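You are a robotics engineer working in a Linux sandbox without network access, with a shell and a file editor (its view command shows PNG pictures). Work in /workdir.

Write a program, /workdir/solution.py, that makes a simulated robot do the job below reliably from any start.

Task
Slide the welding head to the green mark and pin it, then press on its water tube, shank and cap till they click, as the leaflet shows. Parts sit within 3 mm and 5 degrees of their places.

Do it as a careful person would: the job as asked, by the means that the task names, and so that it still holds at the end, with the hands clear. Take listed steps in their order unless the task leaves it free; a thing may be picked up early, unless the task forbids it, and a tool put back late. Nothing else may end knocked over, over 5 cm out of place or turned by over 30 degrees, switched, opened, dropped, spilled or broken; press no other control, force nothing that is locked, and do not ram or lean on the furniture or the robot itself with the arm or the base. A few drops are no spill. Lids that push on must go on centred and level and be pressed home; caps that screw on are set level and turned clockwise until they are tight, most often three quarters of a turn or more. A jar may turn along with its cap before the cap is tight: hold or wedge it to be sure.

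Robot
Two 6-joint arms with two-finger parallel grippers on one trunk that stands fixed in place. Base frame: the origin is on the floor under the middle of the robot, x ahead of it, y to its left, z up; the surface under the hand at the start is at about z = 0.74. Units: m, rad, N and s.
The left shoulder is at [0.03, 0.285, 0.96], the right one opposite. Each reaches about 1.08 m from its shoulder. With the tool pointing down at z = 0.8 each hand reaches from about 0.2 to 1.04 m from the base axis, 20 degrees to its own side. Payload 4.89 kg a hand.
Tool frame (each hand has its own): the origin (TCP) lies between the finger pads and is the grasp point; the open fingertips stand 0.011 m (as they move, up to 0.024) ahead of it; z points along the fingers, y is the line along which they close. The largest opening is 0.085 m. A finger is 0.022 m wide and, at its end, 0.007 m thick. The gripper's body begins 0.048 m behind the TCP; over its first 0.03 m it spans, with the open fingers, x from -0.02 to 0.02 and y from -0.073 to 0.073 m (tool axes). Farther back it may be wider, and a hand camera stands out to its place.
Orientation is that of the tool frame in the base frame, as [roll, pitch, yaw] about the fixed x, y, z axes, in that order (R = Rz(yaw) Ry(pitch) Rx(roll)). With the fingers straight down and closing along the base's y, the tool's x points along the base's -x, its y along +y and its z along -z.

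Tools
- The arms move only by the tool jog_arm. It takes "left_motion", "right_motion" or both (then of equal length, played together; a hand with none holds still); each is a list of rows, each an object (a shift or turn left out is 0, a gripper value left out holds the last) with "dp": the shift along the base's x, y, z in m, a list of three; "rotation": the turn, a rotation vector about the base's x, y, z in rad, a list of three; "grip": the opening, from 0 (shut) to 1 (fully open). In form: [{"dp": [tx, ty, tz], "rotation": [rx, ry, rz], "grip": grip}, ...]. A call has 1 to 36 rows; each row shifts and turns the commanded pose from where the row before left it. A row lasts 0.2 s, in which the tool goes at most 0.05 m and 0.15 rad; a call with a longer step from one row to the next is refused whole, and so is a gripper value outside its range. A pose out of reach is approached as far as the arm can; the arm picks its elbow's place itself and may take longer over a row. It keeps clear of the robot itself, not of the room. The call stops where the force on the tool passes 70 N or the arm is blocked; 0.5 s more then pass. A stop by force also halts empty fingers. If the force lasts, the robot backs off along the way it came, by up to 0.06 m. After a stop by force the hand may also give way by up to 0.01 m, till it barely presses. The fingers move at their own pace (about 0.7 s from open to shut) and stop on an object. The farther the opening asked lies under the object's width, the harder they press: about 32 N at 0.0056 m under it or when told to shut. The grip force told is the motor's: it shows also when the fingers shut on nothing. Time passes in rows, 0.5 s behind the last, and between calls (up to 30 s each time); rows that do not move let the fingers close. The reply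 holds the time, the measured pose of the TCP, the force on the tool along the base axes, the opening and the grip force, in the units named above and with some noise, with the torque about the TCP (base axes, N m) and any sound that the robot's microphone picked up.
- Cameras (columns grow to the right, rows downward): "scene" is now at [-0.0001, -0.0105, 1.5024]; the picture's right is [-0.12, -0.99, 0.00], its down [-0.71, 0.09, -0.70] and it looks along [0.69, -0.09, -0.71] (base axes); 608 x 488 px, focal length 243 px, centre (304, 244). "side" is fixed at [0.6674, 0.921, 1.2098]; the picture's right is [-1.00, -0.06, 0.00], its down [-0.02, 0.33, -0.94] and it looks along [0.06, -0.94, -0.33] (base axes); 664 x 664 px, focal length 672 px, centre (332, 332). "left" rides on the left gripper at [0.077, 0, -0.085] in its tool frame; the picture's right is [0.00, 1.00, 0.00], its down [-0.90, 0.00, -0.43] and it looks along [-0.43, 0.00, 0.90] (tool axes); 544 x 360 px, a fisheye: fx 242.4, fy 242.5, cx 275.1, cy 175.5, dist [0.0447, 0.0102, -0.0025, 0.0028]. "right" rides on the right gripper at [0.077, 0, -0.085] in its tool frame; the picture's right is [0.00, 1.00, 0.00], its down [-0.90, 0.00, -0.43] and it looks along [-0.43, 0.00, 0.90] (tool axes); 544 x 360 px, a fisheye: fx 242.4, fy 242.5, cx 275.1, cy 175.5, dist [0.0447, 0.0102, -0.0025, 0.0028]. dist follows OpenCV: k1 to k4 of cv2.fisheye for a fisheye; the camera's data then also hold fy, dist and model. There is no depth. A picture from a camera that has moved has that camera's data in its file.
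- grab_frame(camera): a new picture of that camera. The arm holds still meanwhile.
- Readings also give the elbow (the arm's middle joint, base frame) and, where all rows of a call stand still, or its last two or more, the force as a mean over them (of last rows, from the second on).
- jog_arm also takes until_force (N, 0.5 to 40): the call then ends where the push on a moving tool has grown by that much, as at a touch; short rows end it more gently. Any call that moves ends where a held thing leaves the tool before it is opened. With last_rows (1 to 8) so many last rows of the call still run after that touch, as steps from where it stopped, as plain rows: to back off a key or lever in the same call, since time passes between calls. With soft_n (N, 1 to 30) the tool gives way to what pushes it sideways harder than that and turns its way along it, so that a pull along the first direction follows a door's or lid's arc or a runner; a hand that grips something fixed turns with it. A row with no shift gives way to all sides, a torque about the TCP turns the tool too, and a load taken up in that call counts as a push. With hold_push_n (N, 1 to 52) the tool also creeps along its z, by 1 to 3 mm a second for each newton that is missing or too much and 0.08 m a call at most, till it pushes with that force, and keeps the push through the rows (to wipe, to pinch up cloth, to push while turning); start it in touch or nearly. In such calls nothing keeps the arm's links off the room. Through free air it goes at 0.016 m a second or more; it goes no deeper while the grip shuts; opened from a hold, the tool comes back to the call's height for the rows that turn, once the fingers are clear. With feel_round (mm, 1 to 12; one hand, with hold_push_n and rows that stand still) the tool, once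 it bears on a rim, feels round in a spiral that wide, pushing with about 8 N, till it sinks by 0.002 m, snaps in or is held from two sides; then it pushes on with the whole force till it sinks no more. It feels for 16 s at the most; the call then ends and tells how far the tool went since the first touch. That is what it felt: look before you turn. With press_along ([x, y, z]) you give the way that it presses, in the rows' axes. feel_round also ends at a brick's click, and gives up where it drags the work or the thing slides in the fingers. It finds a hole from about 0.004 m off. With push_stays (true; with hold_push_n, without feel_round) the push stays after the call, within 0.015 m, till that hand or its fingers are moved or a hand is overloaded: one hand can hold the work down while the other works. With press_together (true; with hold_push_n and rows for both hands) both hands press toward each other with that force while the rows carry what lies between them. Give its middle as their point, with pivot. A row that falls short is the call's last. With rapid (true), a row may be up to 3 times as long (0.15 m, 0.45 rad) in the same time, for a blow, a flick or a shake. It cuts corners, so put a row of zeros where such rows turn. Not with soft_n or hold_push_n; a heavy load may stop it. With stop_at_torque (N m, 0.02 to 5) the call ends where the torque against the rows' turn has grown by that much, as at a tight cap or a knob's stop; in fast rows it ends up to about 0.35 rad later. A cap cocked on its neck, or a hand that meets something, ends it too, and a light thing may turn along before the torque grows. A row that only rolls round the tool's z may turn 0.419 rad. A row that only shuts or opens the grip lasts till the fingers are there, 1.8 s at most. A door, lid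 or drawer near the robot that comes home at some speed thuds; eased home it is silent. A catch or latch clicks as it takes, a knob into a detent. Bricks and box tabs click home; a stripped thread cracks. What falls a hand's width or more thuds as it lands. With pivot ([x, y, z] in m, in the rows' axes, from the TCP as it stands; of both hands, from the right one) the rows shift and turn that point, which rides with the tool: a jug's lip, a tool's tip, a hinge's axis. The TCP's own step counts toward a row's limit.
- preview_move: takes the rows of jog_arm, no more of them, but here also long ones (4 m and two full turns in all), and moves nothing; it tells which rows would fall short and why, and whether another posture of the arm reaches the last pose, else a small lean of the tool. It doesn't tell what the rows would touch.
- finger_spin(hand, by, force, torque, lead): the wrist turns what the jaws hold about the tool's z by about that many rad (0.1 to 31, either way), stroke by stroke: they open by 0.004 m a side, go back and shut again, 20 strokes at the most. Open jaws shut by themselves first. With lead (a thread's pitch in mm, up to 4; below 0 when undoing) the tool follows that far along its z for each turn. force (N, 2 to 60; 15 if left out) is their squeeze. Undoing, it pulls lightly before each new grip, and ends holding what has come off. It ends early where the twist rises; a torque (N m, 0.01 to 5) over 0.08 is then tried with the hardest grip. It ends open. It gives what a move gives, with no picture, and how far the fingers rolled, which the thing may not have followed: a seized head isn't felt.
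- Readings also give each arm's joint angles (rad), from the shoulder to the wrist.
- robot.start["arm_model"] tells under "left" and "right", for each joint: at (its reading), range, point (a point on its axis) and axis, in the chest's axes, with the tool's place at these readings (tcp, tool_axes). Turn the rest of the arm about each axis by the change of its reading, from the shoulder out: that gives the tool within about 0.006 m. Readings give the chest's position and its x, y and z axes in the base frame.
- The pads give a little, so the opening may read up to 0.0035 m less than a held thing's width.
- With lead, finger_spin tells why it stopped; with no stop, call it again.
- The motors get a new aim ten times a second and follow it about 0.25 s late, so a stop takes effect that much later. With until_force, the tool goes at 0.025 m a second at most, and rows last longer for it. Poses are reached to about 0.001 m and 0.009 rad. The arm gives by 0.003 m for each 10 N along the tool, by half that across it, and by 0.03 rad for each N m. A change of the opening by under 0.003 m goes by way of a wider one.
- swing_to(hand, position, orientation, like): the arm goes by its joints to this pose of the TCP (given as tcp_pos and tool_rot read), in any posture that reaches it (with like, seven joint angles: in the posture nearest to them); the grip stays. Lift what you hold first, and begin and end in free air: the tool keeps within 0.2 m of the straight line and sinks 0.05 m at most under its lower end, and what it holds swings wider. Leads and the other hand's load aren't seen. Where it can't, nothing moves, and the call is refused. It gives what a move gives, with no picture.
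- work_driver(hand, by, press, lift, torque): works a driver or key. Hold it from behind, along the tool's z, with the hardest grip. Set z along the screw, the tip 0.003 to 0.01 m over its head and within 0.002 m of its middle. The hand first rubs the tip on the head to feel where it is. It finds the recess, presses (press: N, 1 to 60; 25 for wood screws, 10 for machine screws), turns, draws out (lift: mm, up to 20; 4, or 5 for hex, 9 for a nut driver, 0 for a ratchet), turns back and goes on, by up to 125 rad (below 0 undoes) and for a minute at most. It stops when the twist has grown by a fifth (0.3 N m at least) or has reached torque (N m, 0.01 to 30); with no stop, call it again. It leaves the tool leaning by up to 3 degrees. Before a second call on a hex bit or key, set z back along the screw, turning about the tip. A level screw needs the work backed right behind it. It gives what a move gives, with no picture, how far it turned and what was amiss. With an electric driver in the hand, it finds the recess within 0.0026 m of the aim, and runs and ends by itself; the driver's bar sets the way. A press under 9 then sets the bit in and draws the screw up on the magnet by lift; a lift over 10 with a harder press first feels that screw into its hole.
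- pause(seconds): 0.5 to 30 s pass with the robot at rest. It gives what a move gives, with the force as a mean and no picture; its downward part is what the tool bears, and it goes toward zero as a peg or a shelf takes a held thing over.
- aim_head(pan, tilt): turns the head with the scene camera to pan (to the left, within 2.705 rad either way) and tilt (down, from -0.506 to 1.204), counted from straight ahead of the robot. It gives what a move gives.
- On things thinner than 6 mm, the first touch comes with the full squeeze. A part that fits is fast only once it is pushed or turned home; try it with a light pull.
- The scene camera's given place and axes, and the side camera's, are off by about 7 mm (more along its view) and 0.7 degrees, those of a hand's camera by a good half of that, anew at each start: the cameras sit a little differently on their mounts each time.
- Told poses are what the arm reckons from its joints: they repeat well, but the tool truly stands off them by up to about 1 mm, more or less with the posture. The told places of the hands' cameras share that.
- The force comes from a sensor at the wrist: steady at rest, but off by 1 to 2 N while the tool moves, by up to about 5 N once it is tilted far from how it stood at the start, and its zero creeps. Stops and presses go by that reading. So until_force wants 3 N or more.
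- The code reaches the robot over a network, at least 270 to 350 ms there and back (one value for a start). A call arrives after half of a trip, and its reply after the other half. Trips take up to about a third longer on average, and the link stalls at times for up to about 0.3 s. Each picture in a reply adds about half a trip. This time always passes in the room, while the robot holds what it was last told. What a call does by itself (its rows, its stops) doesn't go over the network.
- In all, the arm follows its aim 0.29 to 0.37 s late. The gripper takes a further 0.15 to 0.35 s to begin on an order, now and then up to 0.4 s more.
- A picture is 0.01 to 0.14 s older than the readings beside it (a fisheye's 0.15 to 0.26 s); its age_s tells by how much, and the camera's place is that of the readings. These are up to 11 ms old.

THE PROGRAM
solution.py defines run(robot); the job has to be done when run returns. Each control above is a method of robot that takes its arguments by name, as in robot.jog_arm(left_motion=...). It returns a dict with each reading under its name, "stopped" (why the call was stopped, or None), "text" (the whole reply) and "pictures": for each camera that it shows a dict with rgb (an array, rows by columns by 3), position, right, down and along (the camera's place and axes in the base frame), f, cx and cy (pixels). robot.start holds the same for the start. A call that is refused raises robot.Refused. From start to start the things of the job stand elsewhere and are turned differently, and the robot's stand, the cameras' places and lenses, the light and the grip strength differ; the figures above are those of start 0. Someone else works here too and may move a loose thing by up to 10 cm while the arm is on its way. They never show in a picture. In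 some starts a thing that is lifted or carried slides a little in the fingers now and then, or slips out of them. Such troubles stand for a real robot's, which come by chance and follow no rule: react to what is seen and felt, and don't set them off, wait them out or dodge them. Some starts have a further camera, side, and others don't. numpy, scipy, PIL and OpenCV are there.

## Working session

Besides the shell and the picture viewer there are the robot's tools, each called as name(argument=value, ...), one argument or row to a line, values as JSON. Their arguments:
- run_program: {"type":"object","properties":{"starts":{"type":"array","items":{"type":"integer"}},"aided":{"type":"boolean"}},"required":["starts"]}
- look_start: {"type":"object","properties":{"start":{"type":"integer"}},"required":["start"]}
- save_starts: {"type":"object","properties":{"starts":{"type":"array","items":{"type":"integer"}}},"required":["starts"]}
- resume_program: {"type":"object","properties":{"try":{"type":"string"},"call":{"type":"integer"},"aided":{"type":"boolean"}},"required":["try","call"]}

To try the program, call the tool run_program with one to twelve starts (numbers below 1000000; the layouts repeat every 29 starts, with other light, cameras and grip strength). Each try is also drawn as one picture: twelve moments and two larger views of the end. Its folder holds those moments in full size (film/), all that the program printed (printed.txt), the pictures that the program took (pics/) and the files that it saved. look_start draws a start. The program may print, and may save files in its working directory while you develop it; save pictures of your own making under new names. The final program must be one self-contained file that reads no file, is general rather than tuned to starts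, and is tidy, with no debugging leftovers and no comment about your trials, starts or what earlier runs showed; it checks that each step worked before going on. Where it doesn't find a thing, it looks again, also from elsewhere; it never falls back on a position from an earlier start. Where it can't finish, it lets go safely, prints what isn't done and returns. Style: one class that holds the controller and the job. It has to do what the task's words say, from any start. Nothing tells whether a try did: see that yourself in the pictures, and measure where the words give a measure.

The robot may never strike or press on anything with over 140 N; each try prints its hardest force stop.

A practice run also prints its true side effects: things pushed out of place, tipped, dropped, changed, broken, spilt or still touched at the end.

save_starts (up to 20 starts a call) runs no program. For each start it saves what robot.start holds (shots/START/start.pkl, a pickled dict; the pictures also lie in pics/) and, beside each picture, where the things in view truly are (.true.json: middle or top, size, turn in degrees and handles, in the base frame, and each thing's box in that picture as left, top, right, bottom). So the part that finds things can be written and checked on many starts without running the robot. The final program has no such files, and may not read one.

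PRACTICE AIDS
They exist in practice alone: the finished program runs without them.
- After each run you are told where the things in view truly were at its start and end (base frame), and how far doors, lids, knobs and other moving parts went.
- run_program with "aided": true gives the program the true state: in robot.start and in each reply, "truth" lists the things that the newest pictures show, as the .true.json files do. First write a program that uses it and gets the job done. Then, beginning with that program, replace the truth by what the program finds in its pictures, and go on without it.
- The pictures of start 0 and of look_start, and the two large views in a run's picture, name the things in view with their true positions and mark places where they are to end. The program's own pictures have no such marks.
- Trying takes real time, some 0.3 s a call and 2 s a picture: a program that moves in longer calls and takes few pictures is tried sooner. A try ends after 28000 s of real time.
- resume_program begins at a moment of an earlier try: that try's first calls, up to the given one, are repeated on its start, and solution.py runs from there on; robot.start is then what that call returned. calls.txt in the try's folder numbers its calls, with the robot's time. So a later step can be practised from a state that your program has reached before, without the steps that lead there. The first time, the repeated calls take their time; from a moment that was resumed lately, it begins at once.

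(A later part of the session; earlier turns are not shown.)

```bash
cd /workdir; sed -n 800,1190p dev/job.py
```

```text
    def patches(self, name, view, mask, near):
        """Centres of the patches that have the part's colour and about its size."""
        part, solids, pixels = self.PARTS[name], self.fixed_solids(), []
        size = np.sqrt(part.width * min(part.outline[-1][0], 30)) * MM
        for pixel in self.blobs(view.maps[part.colour] * mask > 0.4, 6)[:25]:
            point = self.on_level(view, pixel, self.bench + 0.03)
            if point is None or not self.on_bench(point) or np.linalg.norm(point - view.eye) > 0.7:
                continue
            if near is not None and np.linalg.norm((point - near)[:2]) > 0.16:
                continue
            span = int(1.5 * size * view.focal[0] / np.linalg.norm(point - view.eye)) + 1
            column, row = np.round(pixel).astype(int)
            patch = view.maps[part.colour][max(row - span, 0):row + span + 1, max(column - span, 0):column + span + 1]
            if patch.sum() > 0.06 * span ** 2 and self.in_sight(view.eye, self.on_level(view, pixel, point[2] + 0.02), solids):
                pixels.append(pixel)
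        return pixels

    def judged(self, name, foot, axis, views, masks, give):
        """A guessed pose refined and scored: (score, foot, axis)."""
        (foot, axis), share = self.refine_part(name, foot, axis, views, masks, give)
        score = self.likeness(name, foot, axis, views, masks)[0] + 0.4 * (share - 0.8) + 0.05 * (axis[2] > 0.98)
        return score, foot, axis

    def spot_part(self, name, views, near=None):
        """Poses in which a loose part may stand or lie in these views, as (score, foot, axis), the best first."""
        masks = self.masks_for(name, views)
        reach = np.linspace(-1, 1, 7) * np.clip(self.PARTS[name].outline[-1][0] * 0.15, 4, 9) * MM
        shifts, guesses, found = self.grid(reach, reach, [0]), [], []
        for view, mask in zip(views, masks):
            for pixel in self.patches(name, view, mask, near):
                for foot, axis in self.resting_poses(name, view, pixel):
                    scores = self.likeness(name, foot, axis, [view], [mask], shifts)
                    guesses.append((scores.max() + 0.1 * (axis[2] > 0.9), foot + shifts[scores.argmax()], axis))
        for _, foot, axis in sorted(guesses, key=lambda entry: -entry[0])[:10]:
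            foot = foot + shifts[self.likeness(name, foot, axis, views, masks, shifts).argmax()]
            found.append(self.judged(name, foot, axis, views, masks, give=1))
        return sorted((entry for entry in found if entry[0] > 0.42), key=lambda entry: -entry[0])

    def spot_propped(self, name, views, near):
        """Like spot_part, from two views, for a part that leans on something at any height and slope."""
        part, masks, guesses = self.PARTS[name], self.masks_for(name, views), []
        rays = [[self.unit(self.on_level(view, pixel, self.bench) - view.eye)
                 for pixel in self.patches(name, view, mask, near)[:4]] for view, mask in zip(views, masks)]
        local = self.grid([-2.5, 0, 2.5], [-2.5, 0, 2.5], np.linspace(-0.18, 0.18, 7) * part.outline[-1][0]) * MM
        for first, second in product(*rays):
            lengths = np.linalg.lstsq(np.column_stack([first, -second]), views[1].eye - views[0].eye, rcond=None)[0]
            ends = views[0].eye + lengths[0] * first, views[1].eye + lengths[1] * second
            point = np.mean(ends, axis=0)
            if np.linalg.norm(ends[0] - ends[1]) > 0.015 or not -0.005 < point[2] - self.bench < 0.12:
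                continue
            for heading, tilt in self.grid(range(0, 360, 12), range(18, 91 if name == "tube" else 163, 12)) * DEG:
                axis = self.direction(heading, tilt)
                foot, shifts = point - part.middle * MM * axis, local @ self.frame_along(axis).T
                scores = self.likeness(name, foot, axis, views, masks, shifts)
                guesses.append((scores.max(), foot + shifts[scores.argmax()], axis))
        best = sorted(guesses, key=lambda entry: -entry[0])[:8]
        found = [self.judged(name, foot, axis, views, masks, give=4) for _, foot, axis in best]
        return [(score - 0.15, foot, axis) for score, foot, axis in found if score > 0.5]

    def on_bench(self, point):
        x, y, _ = (point - self.slide[:3]) @ self.turn(self.slide[3])
        return abs(x) < 0.55 and abs(y) < 0.75 and point[0] > 0.2

    def fit_outline(self, name, pose_of, count, views, masks, windows):
        """Fits a pose, a function of count numbers of unit spread, to the part's edges; returns (pose, share found)."""
        values, share = np.zeros(count + 1), 0.0
        for window in windows:
            foot, axis = pose_of(values)
            marks, total = [], 1e-6
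            for view, mask in zip(views, masks):
                points, normals, colours = self.limb(name, foot, axis, view.eye)
                pixels = self.project(view, points)
                across = self.unit(self.project(view, points + 0.5 * MM * normals) - pixels)
                shift, strength = self.edges(view, pixels, across, window,
                                             lambda line: self.colour_at(view, colours, line))
                usable = (colours != "hex") & (self.sample(mask, pixels) > 0.9)
                usable &= points[:, 2] > self.hidden_up_to(name, foot, axis)
                good = usable & (strength > np.where(colours == "steel", 28, 14))
                total += (usable & (good | (colours != "steel"))).sum()
                weight = np.minimum(strength / 40, 1) * np.where(colours == "steel", 0.5, 1)
                marks.append((view, (points - foot)[good], (pixels + shift[:, None] * across)[good], across[good],
                              weight[good]))

            def misses(trial):
                new_foot, new_axis = pose_of(trial)
                turn = Rotation.from_rotvec(np.cross(axis, new_axis)).as_matrix()
                return np.concatenate([((self.project(view, new_foot + local @ turn.T) - edge) * across).sum(axis=1)
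                                       for view, local, edge, across, _ in marks]) + 0.25 * trial[-1]

            def cost(trial):
                errors = misses(trial) / (0.3 * window)
                return np.r_[errors / (1 + errors ** 2) ** 0.35 * weights * 0.3 * window / 0.6, trial]

            weights = np.concatenate([mark[-1] for mark in marks])
            if len(weights) < 8:
                return pose_of(values), 0.0
            values = least_squares(cost, values, max_nfev=12).x
            share = np.exp(-0.5 * misses(values) ** 2).sum() / total
        return pose_of(values), share

    def refine_part(self, name, foot, axis, views, masks, give):
        """Fits a resting part; give is how uncertain its height and slope are: (pose, share of its edges found)."""
        if abs(axis[2]) > 0.98:
            lean = (2.5 * give if self.in_holder(foot, axis) else 0.1) * DEG
            pivot, rise, turns = 0.0, 0.3 * MM, np.array([[1.0, 0, 0], [0, 1, 0]]) * lean
        else:
            slope = self.unit(np.cross(UP, axis)) * 3 * give * DEG
            pivot, rise, turns = self.PARTS[name].middle * MM, give * MM, np.array([UP * 10 * DEG, slope])

        def pose_of(values):
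            new_axis = Rotation.from_rotvec(values[3:5] @ turns).apply(axis)
            return foot + pivot * (axis - new_axis) + values[:3] * [5 * MM, 5 * MM, rise], new_axis

        return self.fit_outline(name, pose_of, 5, views, masks, (4, 2.5, 1.5))

    def agreement(self, name, foot, axis, views):
        """The part's likeness in the view that shows it worst."""
        return min(self.likeness(name, foot, axis, [view], [self.open_to_view(view)])[0] for view in views)

    def fit_in_hand(self, view, slid, spread):
        """Fits the held part from a guess of how far it slid; spread is (along, across, tilt): (foot, axis, share)."""
        (name, foot, axis), (tcp, axes) = self.held, view.tool
        length = self.PARTS[name].outline[-1][0] * MM
        pivot = foot + axis * np.clip(([0, 0, 0.012] - foot) @ axis, 0, 0.6 * length if name == "cap" else length)
        along, across, tilt = np.multiply(spread, [MM, MM, DEG])

        def pose_of(values):
            turn = Rotation.from_rotvec([values[4] * 0.4 * DEG, values[3] * tilt, 0])
            shift = (values[0] * along - slid * MM) * axis + values[1] * across * np.cross(axis, [0, 1, 0])
            new_foot = pivot + turn.apply(foot + shift - pivot) + [0, values[2] * 0.6 * MM, 0]
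            return tcp + axes @ new_foot, axes @ turn.apply(axis)

        windows = (3, 1.5) if along < MM else (6, 3, 1.5)
        (new_foot, new_axis), share = self.fit_outline(name, pose_of, 5, [view], [view.free], windows)
        return (new_foot - tcp) @ axes, self.unit(new_axis @ axes * [1, 0, 1]), share

    # ---------------------------------------------------------------- looking round

    def find_slide(self):
        """Finds the slide from afar, then measures it and the right camera's seat on the hand from close by."""
        pictures = self.robot.start["pictures"]
        views = [self.view(pictures[camera], camera) for camera in ("scene", "left", "right") if camera in pictures]
        self.park_left()
        score, frame, offset = max((self.spot_slide(view) for view in views), key=lambda found: found[0])
        for pan in (0.0, -0.5, 0.5):
            if score < 0.7:
                self.call("aim_head", pan=pan, tilt=0.8)
                views.append(self.take("scene"))
                score, frame, offset = max((score, frame, offset), self.spot_slide(views[-1]), key=lambda f: f[0])
        self.require(score > 0.5, "the welding head was not found")
        self.slide, self.offset = frame, offset
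        self.update_leaflet(views)
        views = []
        for heading, lean, distance in ((0, 0, 0.32), (70, 5, 0.25), (-45, 10, 0.25), (20, 25, 0.22), (100, 10, 0.27),
                                        (-20, 0, 0.27), (45, 15, 0.27)):
            view = self.look_at(self.on_head([-10, 0, 83]), self.slide[3] + heading * DEG, lean * DEG, distance)
            if view is None:
                continue
            if not views:
                score, frame, offset = self.spot_slide(view)
                if score > 0.55 and np.linalg.norm((frame - self.slide)[:2]) < 0.1:
                    self.slide, self.offset = frame, offset
            views.append(view)
            error = self.calibrate(views)
            self.update_leaflet(views)
            if sum(len(view.screws) > 1 for view in views) >= 4 and error < 0.4:
                return views
        self.require(error < 0.6 and sum(len(view.screws) for view in views) > 8, "the slide could not be measured")
        return views

    def calibrate(self, views):
        for window in (14, 6, 2.5):
            self.guess_offset(views)
            for view in views:
                self.spot_screws(view, window)
            error = self.fit_slide(views, calibrate=True)
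        return error

    def guess_offset(self, views):
        if not any(index > 3 for view in views for index in view.screws):
            offsets = np.arange(-0.04, 0.09, 0.002)
            scores = [self.match(views, self.slide_groups(offset), self.slide[None])[0] for offset in offsets]
            self.offset = offsets[np.argmax(scores)]

    def measure_slide(self, view):
        """Measures the slide and its carriage anew in one view; tells whether both showed."""
        before = self.slide, self.offset
        for window in (6, 2.5):
            self.spot_screws(view, window)
            self.slide, self.offset = before
            error = self.fit_slide([view], calibrate=False)
        if error < 0.5 and len(view.screws) > 2 and min(view.screws) < 4 <= max(view.screws):
            return True
        self.slide, self.offset = before
        return False

    def update_leaflet(self, views):
        score, frame = self.spot_leaflet(views)
        if score > 0.6:
            self.leaflet = frame

    def update_holder(self, views, place):
        """Finds the holder near a place, or forgets one that is no longer there."""
        if self.holder is not None and np.linalg.norm((self.holder[:3] - place)[:2]) < 0.15:
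            place = self.holder[:3]
        elif self.holder is not None:
            return
        score, frame = self.spot_holder(views, place, 0.13)
        if score > 0.7:
            self.holder = frame

    def search_places(self):
        """Places that together show the whole bench, those beside the slide's free end first."""
        return self.place(self.slide, [(-110, -220, 0), (130, -220, 0), (-170, -20, 0), (190, -60, 0), (0, -420, 0),
                                       (270, -330, 0), (-230, -400, 0), (-170, 230, 0), (0, 420, 0), (120, 180, 0)])

    def overview(self, place):
        return self.look_at(place, self.bearing(place), 5 * DEG, 0.38)

    def survey(self, views):
        """Notes where the holder and the parts seem to be."""
        places = self.search_places()[:2]
        wide = [view for view in map(self.overview, places) if view is not None]
        score, frame = self.spot_holder(wide + views[:1], places.mean(axis=0), 0.3)
        if score > 0.7:
            self.holder = frame
        for name in self.PARTS:
            found = self.spot_part(name, wide + views[:2])
            if found:
                self.loose[name] = found[0][1:]

    def inspect(self, name, place):
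        """Looks at a place from two sides and notes all that stands round it; tells whether the part is there."""
        views = [self.look_at(place, self.bearing(place) + turn * DEG, 12 * DEG, 0.23) for turn in (-35, 35)]
        views = [view for view in views if view is not None]
        if not views:
            return False
        self.update_holder(views, place)
        for other in self.missing():
            found = [(self.agreement(other, *entry[1:], views), *entry) for entry in self.spot_part(other, views, place)]
            if other == name and len(views) == 2 and all(entry[0] + entry[1] < 1.6 for entry in found):
                found += [(self.agreement(name, *entry[1:], views), *entry)
                          for entry in self.spot_propped(name, views, place)]
            found = [entry for entry in found if entry[0] > 0.5]
            if found:
                pose = max(found, key=lambda entry: entry[0] + entry[1])[2:]
                backward = other == "tube" and pose[1][2] < 0.7 and pose[1][:2] @ self.tube_points[:2] < 0
                self.loose[other] = self.reverse(other, *pose) if backward else pose
            elif other == name:
                self.loose.pop(name, None)
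        return name in self.loose

    def reverse(self, name, foot, axis):
        return foot + axis * self.PARTS[name].outline[-1][0] * MM, -axis

    def middle(self, name, foot, axis):
        return foot + axis * self.PARTS[name].middle * MM

    def confirm(self, name, place):
        """Inspects a place, and again where the part shows well away from it."""
        for _ in range(3):
            if not self.inspect(name, place):
                return False
            place, before = self.middle(name, *self.loose[name]), place
            if np.linalg.norm(place - before) < 0.06:
                break
        return True

    def locate(self, name):
        """Finds a loose part: where it was last seen, else anywhere on the bench."""
        if name in self.loose and (self.on_seat(name, *self.loose[name])
                                   or self.confirm(name, self.middle(name, *self.loose[name]))):
            return True
        tried = []
        for place in self.search_places():
            view = self.overview(place)
            for score, foot, axis in self.spot_part(name, [view]) if view is not None else []:
                point = self.middle(name, foot, axis)
                if score > 0.6 and all(np.linalg.norm(point - other) > 0.05 for other in tried):
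                    tried.append(point)
                    if self.confirm(name, point):
                        return True
        return False

    # ---------------------------------------------------------------- sliding the head

    def park_left(self):
        pose = self.pose("left")
        height = max(pose[2], self.bench + 0.36)
        self.move(self.raised(pose, height - pose[2]), np.array([0.42, 0.5, height, 0, 0]), hand="left", step=0.045)

    def watch_carriage(self):
        """Measures the carriage from the side of the slide that the left hand leaves free."""
        self.keep_off = [(self.place(self.slide, [0, 150, 500]), np.eye(3), np.array([0.13, 0.13, 0.33]), True)]
        target, seen = self.on_head([0, 10, 83]), False
        for heading, lean in ((40, 10), (20, 20), (65, 5), (90, 10)):
            view = self.look_at(target, self.slide[3] + heading * DEG, lean * DEG, 0.3)
            seen = view is not None and self.measure_slide(view)
            if view is not None and not seen:
                expected, view.screws = self.offset, {}
                self.guess_offset([view])
                seen = self.measure_slide(view)
                self.offset = self.offset if seen else expected
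            if seen:
                break
        self.keep_off = []
        self.require(seen, "the welding head could not be seen")

    def slide_head(self, mark):
        """Takes the head by its knob to the mark."""
        self.watch_carriage()
        for _ in range(4):
            if abs(self.offset - mark) < 0.001:
                break
            knob = np.r_[self.on_head([0, 125, 144]), self.slide[3], 0]
            self.move(self.raised(knob, 0.12), self.raised(knob, 0.035), hand="left", opening=0.05)
            if not self.move(knob, hand="left", step=0.004, until_force=8):
                self.set_opening(0, "left")
                for lag in (0.0006, 0, 0) if 0.018 < self.opening("left") < 0.03 else ():
                    way = mark - self.offset + lag * np.sign(mark - self.offset)
                    start = self.pose("left")
                    self.move(start + np.r_[way * self.turn(self.slide[3])[:, 1], 0, 0], hand="left", step=0.004,
                              until_force=20)
                    self.offset += (self.pose("left") - start)[:3] @ self.turn(self.slide[3])[:, 1]
                    if not self.measure_slide(self.take()) or abs(self.offset - mark) < 0.0005:
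                        break
                self.set_opening(0.05, "left")
            self.move(self.raised(self.pose("left"), 0.14), hand="left")
            if not self.measure_slide(self.take()):
                self.watch_carriage()
        self.park_left()
        self.require(abs(self.offset - mark) < 0.002, "the welding head would not go to the mark")

    # ---------------------------------------------------------------- planning a grip

    def seat(self, name):
        return self.on_head(self.PARTS[name].seat)

    def held_part(self):
        tcp, axes = self.tool("right")
        return tcp + axes @ self.held[1], axes @ self.held[2]

    @staticmethod
    def upright_lean(axis):
        """The hand's lean at which a part held with this axis (tool frame) stands upright."""
        return np.arctan2(-axis[0], -axis[2])

    def holding(self, foot_in_tool, foot, heading, lean):
        """The hand's pose that brings a held part's foot to a point."""
        return np.r_[foot - self.attitude(heading, lean) @ foot_in_tool, heading, lean]

    def fitting_grip(self, name, foot, axis, heading, lean, height):
        """The grip with the fingertips across the part at this height."""
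        width, axes = self.PARTS[name].width * MM, self.attitude(heading, lean)
        crossing, along = foot + axis * height * MM, axis @ axes
        edge = np.clip(0.015 * np.tan(self.upright_lean(along)), -0.008, 0.008)
        if lean < -DEG:
            floor = min(self.support(crossing), foot[2]) + 0.001
            edge = min(edge, (crossing[2] - floor) / np.sin(-lean) - 0.011)
        tcp = crossing - axes @ [edge, 0, self.tip_reach(width)]
        return SimpleNamespace(pose=np.r_[tcp, heading, lean], width=width, span=width, height=height, direct=True)

    def lifting_grip(self, name, foot, axis, heading, lean, height, aside):
        """The grip on a point of the part's axis, across it, askew or from end to end; None if it is too shallow."""
        part, axes = self.PARTS[name], self.attitude(heading, lean)
        skew = abs(axis @ axes[:, 1])
        width = (part.outline[-1][0] if skew > 0.9 else part.width) * MM
        span = width if skew > 0.9 else (width + 0.022 * skew) / np.sqrt(1 - skew ** 2)
        point = foot + axis * height * MM
        room = point[2] - min(self.support(point), point[2] - part.width / 2 * MM) - 0.001
        depth = min(0.01, (room + aside * np.sin(lean) - 0.011 * abs(np.sin(lean))) / np.cos(lean))
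        tcp = point - axes @ [aside, 0, self.tip_reach(width) - depth]
        grip = SimpleNamespace(pose=np.r_[tcp, heading, lean], width=width, span=span, height=height, direct=False)
        return grip if depth > 0.001 else None

    def in_hand(self, name, grip, tcp, axes):
        """How a loose part will lie between the pads of a hand at this place once they have squared it up."""
        foot, axis = self.loose[name]
        along = axis @ axes
        along = self.unit(along * ([0, 1, 0] if abs(along[1]) > 0.9 else [1, 0, 1]))
        return (foot + axis * grip.height * MM - tcp) @ axes * [1, 0, 1] - along * grip.height * MM, along

    def room_over(self, pose, opening, solids):
        """The least gap on the way straight down to a pose."""
        if self.arm_spheres(pose) is None:
            return -np.inf
        poses = [self.within_reach(self.raised(pose, height)) for height in (0, 0.025, 0.06)]
        return self.clearance(poses, self.hand_spheres(opening), solids)

    @staticmethod
    def cheapest(options, extra_cost):
```

```bash
cd /workdir; sed -n 1190,1610p dev/job.py; cat dev/hook.py dev/sab.py dev/mk.sh dev/brief.sh
```

```text
    def cheapest(options, extra_cost):
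        """Of options (cost, ...), the one whose cost and extra cost are least: (sum, option), or None."""
        best = (np.inf, None)
        for option in sorted(options, key=lambda entry: entry[0]):
            if option[0] >= best[0]:
                break
            best = min(best, (option[0] + extra_cost(*option[1:]), option), key=lambda entry: entry[0])
        return best if best[1] is not None else None

    @staticmethod
    def tightness(gap, enough):
        return np.inf if gap < 0.0007 else 0.01 / min(gap, enough) - 0.01 / enough

    def plan_fitting(self, name, foot_in_tool, lean):
        """The best heading for fitting a part held so: (cost, heading), or None."""
        solids = self.slide_solids() + [solid for solid in self.obstacles(but=name)[len(self.SOLIDS):]
                                        if name == "pin" or np.linalg.norm((solid[0] - self.seat(name))[:2]) > 0.01]
        opening, best = (self.PARTS[name].width + 10) * MM, 45 if name == "pin" else 0

        def extra_cost(heading):
            pose = self.holding(foot_in_tool, self.seat(name), heading, lean)
            return self.tightness(self.room_over(pose, opening, solids), 0.006)

        plan = self.cheapest([(abs(turn - best) / 60, self.slide[3] + turn * DEG) for turn in range(-40, 111, 5)],
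                             extra_cost)
        return plan and (plan[0], plan[1][1])

    def fitting_grips(self, name, foot, axis):
        """Grips that the part could be fitted from, as (cost, maker, its further arguments)."""
        ahead, tilt = self.bearing(foot), np.arccos(np.clip(axis[2], -1, 1))
        azimuth = np.arctan2(axis[1], axis[0])
        if np.sin(tilt) < 0.1:
            stances = [(turn * DEG, np.pi * (axis[2] < 0)) for turn in range(-140, 141, 10)]
        else:
            stances = [(self.wrap(azimuth - ahead), tilt), (self.wrap(azimuth + np.pi - ahead), -tilt)]
        return [(abs(turn) / 2 + abs(lean - (50 if tilt > 1 else 20)) / 20 + 0.4 * rank,
                 self.fitting_grip, (ahead + turn, lean * DEG - slope, height))
                for (turn, slope), lean in product(stances, range(0, 71, 10)) if abs(lean * DEG - slope) < 65 * DEG
                for rank, height in enumerate(self.PARTS[name].grips)]

    def lifting_grips(self, name, foot, axis):
        """Grips that only serve to lay the part down anew, as (cost, maker, its further arguments)."""
        part, ahead, azimuth = self.PARTS[name], self.bearing(foot), np.arctan2(axis[1], axis[0])
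        length, options = part.outline[-1][0], []
        for turn in (-90, -40, -20, 0, 20, 40, 90, 140, 160, 180, 200, 220):
            heading = ahead + self.wrap(azimuth + turn * DEG - ahead)
            skew = abs(axis @ self.turn(heading)[:, 1])
            if skew > 0.7 and (skew < 0.98 or length > 75):
                continue
            heights = [length / 2] if skew > 0.7 else part.lifts
            leans = (-45, 45) if axis[2] < -0.9 else (-45, -30, -15, 0, 15, 30, 45)
            options += [(3 + abs(heading - ahead) / 2 + 3 * skew + abs(lean) / 30 + 0.4 * rank + abs(aside) / 15,
                         self.lifting_grip, (heading, lean * DEG, height, aside * MM))
                        for lean, aside in product(leans, (-9.5, 0, 9.5)) for rank, height in enumerate(heights)]
        return options

    def plan_grip(self, name, choices):
        """The best of these grips on a loose part, or None."""
        solids, fittings = self.obstacles(but=name), {}

        def extra_cost(maker, arguments, gap):
            grip = maker(name, *self.loose[name], *arguments)
            if grip is None or grip.span + 2 * gap > self.FULL_OPENING:
                return np.inf
            cost = sum(2 for pose in self.failed_grips if (np.abs(pose - grip.pose) < [0.008] * 3 + [0.25] * 2).all())
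            if grip.direct:
                foot, axis = self.in_hand(name, grip, grip.pose[:3], self.attitude(*grip.pose[3:]))
                key = round(self.upright_lean(axis) / DEG / 5), grip.height
                if key not in fittings:
                    fittings[key] = self.plan_fitting(name, foot, self.upright_lean(axis))
                if fittings[key] is None:
                    return np.inf
                cost += fittings[key][0]
            return cost + self.tightness(self.room_over(grip.pose, grip.span + 2 * gap, solids), 0.01)

        plan = self.cheapest([(cost + more, maker, arguments, gap) for cost, maker, arguments in choices
                              for gap, more in ((0.01, 0), (0.006, 0.5), (0.0035, 1.5))], extra_cost)
        if plan is None:
            return None
        _, maker, arguments, gap = plan[1]
        grip = maker(name, *self.loose[name], *arguments)
        grip.opening, grip.cost = grip.span + 2 * gap, plan[0]
        grip.follow = lambda: maker(name, *self.loose[name], *arguments)
        return grip

    # ---------------------------------------------------------------- picking and setting down

    def follow_part(self, name, grip, limit):
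        """Moves the planned grip along with the part by a new picture; tells whether the part is still there."""
        if self.on_seat(name, *self.loose[name]):
            return True
        view = self.take()
        (foot, axis), _ = self.refine_part(name, *self.loose[name], [view], [self.open_to_view(view)], give=0.2)
        shift = self.middle(name, foot, axis) - self.middle(name, *self.loose[name])
        if self.agreement(name, foot, axis, [view]) < 0.35 or np.linalg.norm(shift) > limit:
            return False
        self.loose[name] = foot, axis
        grip.pose = (grip.follow() or grip).pose
        return True

    def pick(self, name, grip):
        """Takes a loose part and lifts it; tells whether it is in the hand."""
        above = self.within_reach(self.raised(grip.pose, max(self.bench + self.CLUTTER + 0.035 - grip.pose[2], 0.07)))
        self.failed_grips.append(grip.pose)
        if not self.travel(above, grip.opening) or not self.follow_part(name, grip, 0.005):
            return False
        if self.descend(self.raised(grip.pose, 0.004), 0.005, 6) and self.follow_part(name, grip, 0.004):
            self.move(grip.pose, step=0.001, until_force=5)
            self.set_opening(0)
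            if abs(self.opening() - grip.width) < 0.0035:
                self.failed_grips.pop()
                self.held = name, *self.in_hand(name, grip, *self.tool("right"))
                self.move(self.raised(self.pose(), 0.025), step=0.006)
                return self.still_held()
            self.set_opening(max(self.opening() + 0.008, grip.opening))
        self.move(above, step=0.015)
        return False

    def still_held(self):
        """Tells whether a part is in the hand, and notes where to look for one that has slipped out."""
        if self.held and self.opening() < 0.6 * self.PARTS[self.held[0]].width * MM:
            name, (foot, axis) = self.held[0], self.held_part()
            if name == "tube":
                self.tube_points = axis + 0.3 * self.unit(self.seat(name) - self.loose[name][0])
            self.loose[name] = np.r_[foot[:2], self.bench], UP
            self.held = None
        return self.held is not None

    def descend(self, goal, step, force):
        """Moves gently to the goal; tells whether it got there or met something."""
        for _ in range(5):
            before = self.pose()
            if not self.move(goal, step=step, until_force=force):
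                return True
            if np.linalg.norm((self.pose() - before)[:3]) < 0.001 or (self.held and not self.still_held()):
                break
        return False

    def let_go(self):
        """Opens the fingers a little and takes the hand straight up."""
        self.set_opening(self.opening() + 0.011)
        self.held = None
        self.move(self.raised(self.pose(), 0.03), step=0.008)
        self.move(self.within_reach(self.raised(self.pose(), 0.05)), step=0.02)

    def set_down(self):
        """Stands or lays the held part on a free piece of the bench, so that it can be taken anew."""
        name, foot_in_tool, axis_in_tool = self.held
        solids, stances, options = self.obstacles(), [(self.pose()[4], 90)], []
        if abs(axis_in_tool[1]) < 0.9:
            stances = [(self.wrap(self.upright_lean(axis_in_tool) - tilt * DEG), abs(tilt))
                       for tilt in (0, 90, -90) if tilt or name in ("shank", "cap")]
        for spot in self.place(self.slide, self.grid(range(-300, 101, 50), range(-350, 101, 50), [0])):
            room = self.distances(spot[None] + 0.01 * UP, solids)[0]
            if room > 0.06 and 0.45 < spot[0] < 0.85:
                cost = 0.3 / min(room, 0.14) + np.linalg.norm((spot - self.pose()[:3])[:2])
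                options += [(cost + abs(turn) / 200 + tilt / 90, spot, self.bearing(spot) + turn * DEG, lean, tilt)
                            for turn in range(-120, 121, 30) for lean, tilt in stances if abs(lean) < 72 * DEG]

        def lay(spot, heading, lean, tilt):
            axis = self.attitude(heading, lean) @ axis_in_tool
            foot = spot + UP * self.rest_height(name, tilt * DEG) - axis * self.PARTS[name].middle * MM
            self.loose[name] = foot, axis
            return self.holding(foot_in_tool, foot, heading, lean)

        def extra_cost(*option):
            cost = self.tightness(self.room_over(lay(*option), self.opening() + 0.011, solids), 0.02)
            grip = self.plan_grip(name, self.fitting_grips(name, *self.loose[name])) if cost < np.inf else None
            return cost + (6 if grip is None else np.clip(grip.cost - 2, 0, 6))

        plan = self.cheapest(options, extra_cost)
        pose = plan and lay(*plan[1][1:])
        if plan is None or not self.travel(self.raised(pose, 0.03)):
            pose = self.raised(self.pose(), self.bench - self.pose()[2])
        if self.still_held():
            self.descend(self.raised(pose, -0.01), 0.002, 3)
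        if self.still_held():
            self.loose[name] = self.held_part()
            if name == "tube":
                self.tube_points = self.loose[name][1]
            self.let_go()

    # ---------------------------------------------------------------- fitting

    def check_in_hand(self, view):
        """Measures how the part sits between the pads now, taking the plainest change that fits; tells if it could."""
        changes = [(0, (0.7, 0.5, 1.2), 0)]
        changes += [(slid, (4, 0.5, 1.2), 0.05) for slid in (0, 4, 8, 13, 19, -4)]
        changes += [(slid, (4, 1.5, 6), 0.17) for slid in (0, 6, 13)]
        fits = [(*self.fit_in_hand(view, slid, spread), doubt) for slid, spread, doubt in changes]
        foot, axis, share, _ = max(fits, key=lambda fit: fit[2] - fit[3])
        if share > 0.5:
            self.held = self.held[0], foot, axis
        return share > 0.5

    def aim_part(self):
        """Brings the held part over its seat by way of a last look beside the slide; tells whether it got there."""
        name = self.held[0]
        part = self.PARTS[name]
        for looked in (False, True):
            lean = self.upright_lean(self.held[2])
            plan = self.plan_fitting(name, self.held[1], lean)
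            if plan is None:
                return False
            height = max(part.entry * MM + 0.02, 0 if looked else self.CLUTTER + 0.01)
            point = self.on_head([part.seat[0], part.seat[1] if looked else -95, height / MM])
            arrived = self.travel(self.holding(self.held[1], point, plan[1], lean))
            if not self.still_held() or not arrived:
                return False
            if not looked:
                view = self.take()
                self.measure_slide(view)
                if not self.check_in_hand(view):
                    return False
        return True

    def over_seat(self):
        """The held part's foot, from its seat."""
        return self.held_part()[0] - self.seat(self.held[0])

    def line_up(self, aside):
        """Brings the held part just over its mate in steps that average out the arm's scatter."""
        part = self.PARTS[self.held[0]]
        rise = (part.entry - part.seat[2]) * MM + 0.018 - self.over_seat()[2]
        if rise > 0.003:
            self.move(self.raised(self.pose(), rise), step=0.006)
        for count in range(1, 6):
            shift = (aside - self.over_seat()) * [1, 1, 0] / count - 0.003 * UP
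            if self.jog("right", [{"dp": shift.tolist()}], until_force=5):
                break

    def sink(self, depth, step):
        """Goes straight down by so much; tells whether it got there or met something."""
        goal = self.pose()[2] - depth
        for _ in range(5):
            before = self.pose()[2]
            count = int(np.clip(np.ceil((before - goal) / step), 1, 36))
            stopped = self.jog("right", [{"dp": [0, 0, (goal - before) / count]}] * count, until_force=4)
            if not stopped or before - self.pose()[2] < 0.001:
                return not stopped
        return False

    def press(self, force, rows=6, **options):
        self.jog("right", [{}] * rows, hold_push_n=force, press_along=[0, 0, -1], **options)

    def due(self):
        """How many clicks are missing on the parts that were fitted."""
        return sum(self.PARTS[name].clicks for name in self.fitted) - self.clicks

    def reseat_tube(self):
        """Presses the tube home again with the rim of the held shank, which is about to pass over it."""
        aside = self.over_seat()
        self.line_up(aside + 0.006 * self.tool("right")[1][:, 1])
        self.sink(0.01, 0.001)
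        self.press(self.PARTS["tube"].press)
        self.line_up(aside)
        self.sink(self.over_seat()[2] - 0.006, 0.002)

    def tap_round(self):
        """Taps the held tube down at points round where it stands, until it clicks."""
        due, centre = self.due(), self.pose()[:3]
        for angle in np.array([0, 180, 60, 240, 120, 300]) * DEG:
            shift = centre + 0.0021 * self.turn(angle)[:, 0] - self.pose()[:3]
            rows = [{"dp": [0, 0, 0.004]}, {}, {"dp": [*shift[:2], 0]}, {}] + [{"dp": [0, 0, -0.0007]}] * 13
            self.jog("right", rows, until_force=6)
            if self.due() < due or not self.still_held():
                return

    def push_home(self):
        """Lowers the held part, feeling for the way where it catches on a rim; tells whether it went in."""
        name = self.held[0]
        self.line_up(np.zeros(3))
        due = self.due()
        for feels in range(4):
            if self.over_seat()[2] < 0.008 or self.sink(self.over_seat()[2] - 0.006, 0.002):
                if name == "shank" and self.due() > 0 and self.still_held():
                    self.reseat_tube()
                    due = self.due()
                if self.still_held():
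                    self.sink(0.015, 0.001)
            if not self.still_held():
                return False
            if self.due() < due or self.over_seat()[2] < (0.017 if name == "tube" else 0.0065):
                self.press(5 if self.due() < due else self.PARTS[name].press)
                if name == "tube" and self.due() >= due:
                    self.tap_round()
                return name != "tube" or self.due() < due
            if feels < 3:
                self.press(8, 5, feel_round=4)
            if not self.still_held():
                return False
        return False

    def press_top(self, name):
        """Presses a part on its seat with the shut fingertips; returns how far over its seat it is felt, or None."""
        part = self.PARTS[name]
        top = self.seat(name) + UP * part.outline[-1][0] * MM
        tip, hand = np.array([0, 0, self.tip_reach(0)]), self.hand_spheres(0)
        solids, rise = self.slide_solids(), None
        options = [(lean / 10 + abs(turn) / 60, self.holding(tip, top, self.slide[3] + turn * DEG, lean * DEG))
                   for lean in range(0, 36, 5) for turn in range(-30, 91, 15)]
        plan = self.cheapest(options, lambda pose: self.tightness(self.clearance([pose], hand, solids), 0.006))
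        if plan is not None and self.travel(self.raised(plan[1][1], 0.03), 0.0):
            pose = self.raised(plan[1][1], part.outline[-2][1] * MM * np.tan(plan[1][1][4]))
            if not self.descend(self.raised(pose, -0.006), 0.001, 4):
                self.press(part.press + 4, 8)
                rise = self.pose()[2] - pose[2]
            self.move(self.raised(self.pose(), 0.05), step=0.01)
        return rise

    def seen_on_seat(self, name):
        """The pose in which the part shows on its seat, or None."""
        seat, rises, views = self.seat(name), np.arange(-0.002, 0.0151, 0.0005), []
        for heading in (45, -40, 80):
            view = self.look_at(self.middle(name, seat, UP), self.slide[3] + heading * DEG, 25 * DEG, 0.2)
            if view is not None:
                views.append(view)
                scores = self.likeness(name, seat, UP, [view], [view.free], np.outer(rises, UP))
                if scores.max() > 0.5:
                    return seat + UP * rises[scores > scores.max() - 0.02].mean(), UP
        return self.spot_toppled_tube(views) if name == "tube" and views else None

    def spot_toppled_tube(self, views):
        """The pose of the tube where it leans in the socket, or None."""
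        masks = [view.free for view in views]
        poses = [(self.seat("tube") + 0.002 * UP - self.turn(heading)[:, 0] * max(tilt - 17, 0) * 0.38 * MM,
                  self.direction(heading, tilt * DEG))
                 for heading in np.arange(0, 360, 6) * DEG for tilt in range(4, 45, 5)]
        guess = max(poses, key=lambda pose: self.likeness("tube", *pose, views, masks)[0])
        score, foot, axis = self.judged("tube", *guess, views, masks, give=1)
        return (foot, axis) if score > 0.4 and self.on_seat("tube", foot, axis) else None

    def fit_part(self, name):
        """One go at taking a part to its seat."""
        if not self.locate(name):
            self.secure(name)
            self.require(name in self.fitted or self.on_seat(name, *self.loose[name]), f"the {name} was not found")
            return
        grip = self.plan_grip(name, self.fitting_grips(name, *self.loose[name])
                              + self.lifting_grips(name, *self.loose[name]))
        self.require(grip is not None, f"there is no room to take the {name}")
        if not self.pick(name, grip):
            if self.on_seat(name, *self.loose[name]):
                self.secure(name)
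            return
        for attempt in range(2 if grip.direct else 0):
            if not self.aim_part():
                break
            if self.push_home() or not self.still_held():
                self.let_go()
                self.secure(name)
                return
            self.move(self.raised(self.pose(), self.on_head([0, 0, self.PARTS[name].entry + 15])[2]
                                  - self.held_part()[0][2]), step=0.005)
            if name == "tube" and attempt == 1:
                self.held = name, *self.reverse(*self.held)
        if self.still_held():
            self.set_down()

    def secure(self, name):
        """Checks a part on its seat and presses it from above until it is home; else notes what must come off."""
        self.loose.pop(name, None)
        self.fitted.append(name)
        pose = self.seen_on_seat(name)
        rise = None if pose is None or pose[1] is not UP else pose[0][2] - self.seat(name)[2]
        for _ in range(1 if name == "tube" else 3):
            if rise is not None and (rise > 0.0028 or self.due() > 0):
                rise = self.press_top(name)
                pose = None if rise is None else (self.seat(name) + rise * UP, UP)
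        if rise is not None and rise <= 0.0028 and self.due() <= 0:
            return
        if name == "cap" and rise is not None:
            self.require(rise <= 0.0028, "the cap sits cocked on the shank")
            name, pose = "shank", (self.seat("shank"), UP)
        self.fitted.remove(name)
        self.loose[name] = pose or (self.on_head([0, -60, 0]), UP)

    # ---------------------------------------------------------------- the job

    @staticmethod
    def require(condition, complaint):
        if not condition:
            raise RuntimeError(complaint)

    def missing(self):
        return [name for name in self.PARTS if name not in self.fitted]

    def work(self):
        views = self.find_slide()
        mark = self.spot_mark(views)
        self.require(mark is not None, "the green mark was not found")
        self.survey(views)
        self.slide_head(mark)
        self.at_mark = True
        goes = dict.fromkeys(self.PARTS, 0)
        while self.missing():
            name = self.missing()[0]
            goes[name] += 1
            self.require(goes[name] <= 12, f"the {name} would not go home")
            self.fit_part(name)

    def stand_clear(self):
        if self.held:
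            self.set_down()
        if self.slide is not None:
            self.travel(np.array([0.45, -0.3, self.bench + 0.33, 0, 0]), self.FULL_OPENING)

    def run(self):
        try:
            self.work()
            print("Done: the head is pinned at the mark, and tube, shank and cap have clicked home.")
        except (RuntimeError, self.robot.Refused) as trouble:
            left = ["head"] * (not self.at_mark) + self.missing()
            print(f"Stopped: {trouble}. Not done: {', '.join(left)}.")
        self.stand_clear()


def run(robot):
    WeldingHeadJob(robot).run()


import pickle, time, traceback
np.set_printoptions(precision=4, suppress=True, linewidth=200)
NAMES = {'pin': 'locking pin', 'tube': 'brass water tube', 'shank': 'copper shank', 'cap': 'copper tip cap', 'head': 'welding head', 'holder': 'grey parts holder', 'leaflet': 'leaflet'}

LOG = open('log.txt', 'a')


class Dev(WeldingHeadJob):
    n = 0; depth = 0; truth = {}; ncall = 0
    def log(self, *a):
        print('%6.1f c%d' % (self.state['time'], self.ncall), ' ' * self.depth, *a, flush=True, file=LOG)
    def call(self, control, **kw):
        r = super().call(control, **kw)
        self.ncall += 1
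        for t in r.get('truth') or []:
            old = self.truth.get(t['name'])
            if old and 'tilt' in t and (np.abs(np.subtract(old['centre'], t['centre'])).max() > 0.003 or abs(old['tilt'] - t['tilt']) > 3) and not (self.held and NAMES[self.held[0]] == t['name']):
                self.log('TRUTH moved', t['name'], old['centre'], '->', t['centre'], t['tilt'], t['yaw'])
            self.truth[t['name']] = t
        extra = [l for l in r['text'].split('\n') if l and not l.startswith(('left_', 'right_', 'chest', 'head', 'time', 'left joints', 'right joints', 'picture', 'camera', 'truth'))]
        extra = [l.split(';')[0].replace('(right hand)', '').replace('the force on the tool changed by as much as was asked', 'TOUCH')[:150] for l in extra]
        if control != 'grab_frame' and (extra or 'hold_push_n' in kw):
            self.log('.', {k: v for k, v in kw.items() if 'motion' not in k and k != 'press_along'}, extra, 'F', self.state['right_force'], 'w', self.opening(), self.rel())
        if control == 'grab_frame':
            self.n += 1
            keep = {k: v for k, v in vars(self).items() if k not in ('robot', 'state', 'truth')}
            pickle.dump({'pic': r['pictures'][kw['camera']], 'r': {k: v for k, v in self.state.items() if k != 'pictures'}, 'job': keep, 'truth': dict(self.truth)}, open('snap_%03d_%s.pkl' % (self.n, kw['camera']), 'wb'))
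            if self.held and self.truth: self.log('pic', self.n, self.heldtruth())
        return r
    def heldtruth(self):
        t = self.truth.get(NAMES[self.held[0]])
        if not t: return ''
        f, a = self.held_part(); c = f + a * self.PARTS[self.held[0]].outline[-1][0] / 2000
        return 'true-believed %s tilt %d / %.1f' % (((t['centre'] - c) * 1000).round(1), t['tilt'], np.arccos(min(a[2], 1)) / DEG)
    def rel(self):
        return '' if not self.held else 'foot-seat %s' % ((self.held_part()[0] - self.seat(self.held[0])) * 1000).round(1)
    def where(self):
        out = []
        for n, (f, a) in self.loose.items():
            c = f + a * self.PARTS[n].outline[-1][0] / 2000; t = self.truth.get(NAMES[n])
            out.append('%s %s t%.0f%s' % (n, c.round(3), np.arccos(min(a[2], 1)) / DEG, '' if not t else ' err %s t%d' % (((c - t['centre']) * 1000).round(1), t['tilt'])))
        return ' | '.join(out) + ' holder %s' % self.holder


def _wrap(name, show=None):
    def f(self, *a, **k):
        t = time.process_time(); self.depth += 1
        try: r = getattr(WeldingHeadJob, name)(self, *a, **k)
        finally: self.depth -= 1
        txt = show(self, r, *a) if show else r
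        if txt is not False or not show: self.log(name, [x for x in a if isinstance(x, str)], '->', txt, '(pic %d, cpu %.1f)' % (self.n, time.process_time() - t))
        return r
    setattr(Dev, name, f)

_wrap('find_slide', lambda j, r: ([list(v.screws) for v in r], j.slide, round(j.offset, 4), j.mount * 1000, 'leaflet', j.leaflet))
_wrap('spot_mark'); _wrap('survey', lambda j, r, *a: j.where())
_wrap('measure_slide', lambda j, r, v: (r, list(v.screws), j.slide, round(j.offset, 4)))
_wrap('slide_head', lambda j, r, m: j.truth.get('welding head', {}).get('now'))
_wrap('inspect', lambda j, r, *a: (r, j.where()))
_wrap('look_at', lambda j, r, *a: 'NO VIEW %s' % (a,) if r is None else False)
_wrap('travel', lambda j, r, *a: 'FAILED %s at %s' % (a[0], j.pose()) if not r else False)
_wrap('plan_grip', lambda j, r, *a: False if j.held else None if r is None else '%s head %.0f lean %.0f h %s open %.0f w %.0f cost %.1f' % ('fit' if r.direct else 'LIFT', r.pose[3] / DEG, r.pose[4] / DEG, r.height, r.opening * 1000, r.width * 1000, r.cost))
_wrap('follow_part', lambda j, r, n, g, l: False if r else 'LOST')
_wrap('spot_propped', lambda j, r, *a: [(round(s, 2), round(np.arccos(x[2]) / DEG)) for s, f, x in r[:3]])
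_wrap('tap_round', lambda j, r: j.due())
_wrap('pick', lambda j, r, *a: (r, j.opening(), j.state['right_finger_force'], j.held and j.held[1] * 1000))
_wrap('fit_in_hand', lambda j, r, v, slid, sp: 'd %s lean %.1f share %.2f' % (((r[0] - j.held[1]) * 1000).round(1), (j.upright_lean(r[1]) - j.upright_lean(j.held[2])) / DEG, r[2]) if sp[0] < 1 else False)
_wrap('check_in_hand', lambda j, r, v: (r, j.held[1] * 1000, round(j.upright_lean(j.held[2]) / DEG, 1), j.heldtruth()))
_wrap('aim_part', lambda j, r: (r, j.rel(), (j.pose()[3:] / DEG).round()))
_wrap('push_home', lambda j, r: (r, j.rel()))
for _n in ('seen_on_seat', 'press_top', 'set_down', 'reseat_tube'): _wrap(_n)
_wrap('fit_part', lambda j, r, n: n in j.fitted or 'no')


def run(robot):
    j = Dev(robot)
    j.truth = {t['name']: t for t in robot.start.get('truth') or []}
    try: j.run()
    except Exception: traceback.print_exc(); print(traceback.format_exc())


def resumed(robot, run, n):
    import glob
    j = Dev.__new__(Dev); j.robot = robot; j.state = robot.start; j.truth = {}
    vars(j).update(pickle.load(open(glob.glob(f'/workdir/runs/{run}*/snap_{n:03d}_*.pkl')[0], 'rb'))['job'])
    return j


def tell(j, *names):
    r = j.robot.grab_frame(camera='right')
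    for t in r.get('truth', []):
        if t['name'] in [NAMES[n] for n in names]: print('     truth', t['name'], t['centre'], t.get('tilt'), t.get('foot_top_z'))


_rng = np.random.default_rng()
_left = {'pin': 1, 'tube': 1, 'shank': 1, 'cap': 2}
_jog = WeldingHeadJob.jog
def _sabotaged(self, hand, rows, **o):
    if hand == 'right' and self.held and not o and len(rows) > 8 and _left[self.held[0]] > 0 and _rng.random() < 0.85:
        _left[self.held[0]] -= 1
        k = int(_rng.integers(1, len(rows) - 3))
        rows = [dict(r) for r in rows]
        rows[k]['grip'] = (self.opening() + 0.004) / 0.085
        rows[k + 3]['grip'] = 0
        self.log('SABOTAGE', self.held[0], 'row', k, 'of', len(rows))
    return _jog(self, hand, rows, **o)
Dev.jog = _sabotaged
#!/bin/sh
cd /workdir; if [ "$1" = final ]; then cp dev/job.py solution.py; else cat dev/job.py dev/hook.py $1 > solution.py; fi; python3 -m py_compile solution.py && wc -l solution.py
#!/bin/sh
# only what is out of the ordinary
for r in "$@"; do for d in /workdir/runs/${r}*; do echo "=== $d"; grep -v -e "measure_slide \[\] -> (True" -e "stopped in row [0-9]* : TOUCH'\] F" -e "refresh_grip.*shift" -e " secure .*True" -e "fit_part.*True" -e " inspect .*-> (True" -e " pic [0-9]* true" -e "fit_in_hand" -e "aim_part.*(True" -e "spot_mark" -e " pick .*(True" -e "{'hold_push_n': [0-9]*} \[\] F" -e "heard: snap" -e find_slide $d/log.txt | sed -e 's/np.float64//g; s/array//g; s/np.True_/T/g; s/, cpu [0-9.]*//; s/  */ /g' | cut -c1-${W:-200}; done; done
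```

```bash
cd /workdir; dev/mk.sh
```

```text
1702 solution.py
```

run_program(
  starts=[13,14,15,17,23,2],
  aided=true,
)

```text
start 13: the program ran to its end; ended at 292 s after 144 calls; force stops 0; side effects: none; picture: runs/022_start13/film.png
truly, at the start (base frame, m): locking pin middle [0.551, -0.006, 0.765], turned 73.0 degrees; brass water tube middle [0.838, -0.212, 0.78], turned -69.0 degrees; copper shank middle [0.582, -0.274, 0.788], turned -21.0 degrees; copper tip cap middle [0.723, -0.21, 0.75], turned 44.0 degrees; welding head middle [0.765, 0.174, 0.792], slid to 0.0 (shut 0.0, open 0.05)
truly, at the end (base frame, m): locking pin middle [0.743, 0.005, 0.776], turned 78.0 degrees; brass water tube middle [0.765, 0.05, 0.834], turned -83.0 degrees; copper shank middle [0.765, 0.05, 0.85], turned -35.0 degrees; copper tip cap middle [0.765, 0.05, 0.899], turned 27.0 degrees
truly, parts that move: welding head slides from 0 (shut) to 50 (open) mm: 0 at the start, 0 to 50.8 on the way, 50 at the end
Done: the head is pinned at the mark, and tube, shank and cap have clicked home.

start 14: the program ran to its end; ended at 364 s after 178 calls; force stops 0; side effects: none; picture: runs/022_start14/film.png
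truly, at the start (base frame, m): locking pin middle [0.762, -0.194, 0.765], turned 8.0 degrees; brass water tube middle [0.588, -0.183, 0.78], turned -99.0 degrees; copper shank middle [0.886, -0.111, 0.788], turned -38.0 degrees; copper tip cap middle [0.79, -0.058, 0.75], turned 151.0 degrees; welding head middle [0.665, 0.174, 0.792], slid to 0.0 (shut 0.0, open 0.05); grey parts holder middle [0.588, -0.183, 0.752], turned -99.0 degrees
truly, at the end (base frame, m): locking pin middle [0.643, 0.005, 0.776], turned 35.0 degrees; brass water tube middle [0.665, 0.05, 0.834], turned -134.0 degrees; copper shank middle [0.665, 0.05, 0.85], turned -180.0 degrees; copper tip cap middle [0.665, 0.05, 0.899], turned 125.0 degrees; grey parts holder middle [0.588, -0.183, 0.752], turned -99.0 degrees
truly, parts that move: welding head slides from 0 (shut) to 50 (open) mm: 0 at the start, -0.3 to 51.5 on the way, 49.8 at the end
Done: the head is pinned at the mark, and tube, shank and cap have clicked home.

start 15: the program ran to its end; ended at 298 s after 147 calls; force stops 0; side effects: none; picture: runs/022_start15/film.png
truly, at the start (base frame, m): locking pin middle [0.822, -0.179, 0.773], turned -105.0 degrees; brass water tube middle [0.736, -0.301, 0.78], turned -90.0 degrees; copper shank middle [0.909, -0.165, 0.788], turned 48.0 degrees; copper tip cap middle [0.573, -0.199, 0.75], turned -101.0 degrees; welding head middle [0.765, 0.075, 0.792], slid to 0.0 (shut 0.0, open 0.05); grey parts holder middle [0.736, -0.301, 0.752], turned -90.0 degrees
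truly, at the end (base frame, m): locking pin middle [0.743, -0.095, 0.776], turned -78.0 degrees; brass water tube middle [0.765, -0.05, 0.834], turned -102.0 degrees; copper shank middle [0.765, -0.05, 0.85], turned 31.0 degrees; copper tip cap middle [0.765, -0.05, 0.899], turned -124.0 degrees; grey parts holder middle [0.736, -0.3, 0.752], turned -90.0 degrees
truly, parts that move: welding head slides from 0 (shut) to 50 (open) mm: 0 at the start, -1.4 to 51 on the way, 50.4 at the end
Done: the head is pinned at the mark, and tube, shank and cap have clicked home.

start 17: the program ran to its end; ended at 492 s after 230 calls; force stops 0; side effects: none; picture: runs/022_start17/film.png
truly, at the start (base frame, m): locking pin middle [0.378, -0.028, 0.765], turned -173.0 degrees; brass water tube middle [0.641, -0.226, 0.78], turned -90.0 degrees; copper shank middle [0.429, -0.016, 0.788], turned -139.0 degrees; copper tip cap middle [0.71, -0.095, 0.75], turned 144.0 degrees; welding head middle [0.565, 0.175, 0.792], slid to 0.0 (shut 0.0, open 0.05); grey parts holder middle [0.641, -0.226, 0.752], turned -90.0 degrees; leaflet middle [0.801, 0.209, 0.873], turned -104.0 degrees
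truly, at the end (base frame, m): locking pin middle [0.543, 0.005, 0.776], turned -179.0 degrees; brass water tube middle [0.565, 0.05, 0.834], turned -108.0 degrees; copper shank middle [0.565, 0.05, 0.85], turned 151.0 degrees; copper tip cap middle [0.565, 0.05, 0.899], turned 26.0 degrees; grey parts holder middle [0.641, -0.226, 0.752], turned -90.0 degrees
truly, parts that move: welding head slides from 0 (shut) to 50 (open) mm: 0 at the start, -0.7 to 50.4 on the way, 49.4 at the end
Done: the head is pinned at the mark, and tube, shank and cap have clicked home.

start 23: the program ran to its end; ended at 346 s after 167 calls; force stops 0; side effects: none; picture: runs/022_start23/film.png
truly, at the start (base frame, m): locking pin middle [0.895, -0.139, 0.765], turned 50.0 degrees; brass water tube middle [0.642, -0.203, 0.78], turned -62.0 degrees; copper shank middle [0.701, -0.322, 0.753], turned 118.0 degrees; copper tip cap middle [0.583, -0.1, 0.75], turned 1.0 degrees; welding head middle [0.765, 0.174, 0.792], slid to 0.0 (shut 0.0, open 0.05); grey parts holder middle [0.642, -0.203, 0.752], turned -62.0 degrees
truly, at the end (base frame, m): locking pin middle [0.743, 0.005, 0.776], turned 78.0 degrees; brass water tube middle [0.765, 0.05, 0.834], turned -74.0 degrees; copper shank middle [0.765, 0.05, 0.85], turned 0.0 degrees; copper tip cap middle [0.765, 0.05, 0.899], turned -30.0 degrees; grey parts holder middle [0.641, -0.203, 0.752], turned -62.0 degrees
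truly, parts that move: welding head slides from 0 (shut) to 50 (open) mm: 0 at the start, -0.7 to 51.3 on the way, 49.6 at the end
Done: the head is pinned at the mark, and tube, shank and cap have clicked home.

start 2: the program ran to its end; ended at 329 s after 164 calls; force stops 0; side effects: none; picture: runs/022_start2/film.png
truly, at the start (base frame, m): locking pin middle [0.719, -0.305, 0.765], turned 108.0 degrees; brass water tube middle [0.643, -0.195, 0.78], turned -85.0 degrees; copper shank middle [0.948, -0.049, 0.788], turned -30.0 degrees; copper tip cap middle [0.863, -0.206, 0.75], turned -58.0 degrees; grey parts holder middle [0.643, -0.195, 0.752], turned -85.0 degrees; welding head middle [0.765, 0.174, 0.792], slid to 0.0 (shut 0.0, open 0.05)
truly, at the end (base frame, m): locking pin middle [0.743, 0.005, 0.776], turned 143.0 degrees; brass water tube middle [0.765, 0.05, 0.834], turned -109.0 degrees; copper shank middle [0.765, 0.05, 0.85], turned -53.0 degrees; copper tip cap middle [0.765, 0.05, 0.899], turned -73.0 degrees; grey parts holder middle [0.643, -0.195, 0.752], turned -85.0 degrees
truly, parts that move: welding head slides from 0 (shut) to 50 (open) mm: 0 at the start, 0 to 51.1 on the way, 50.2 at the end
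Done: the head is pinned at the mark, and tube, shank and cap have clicked home.
```

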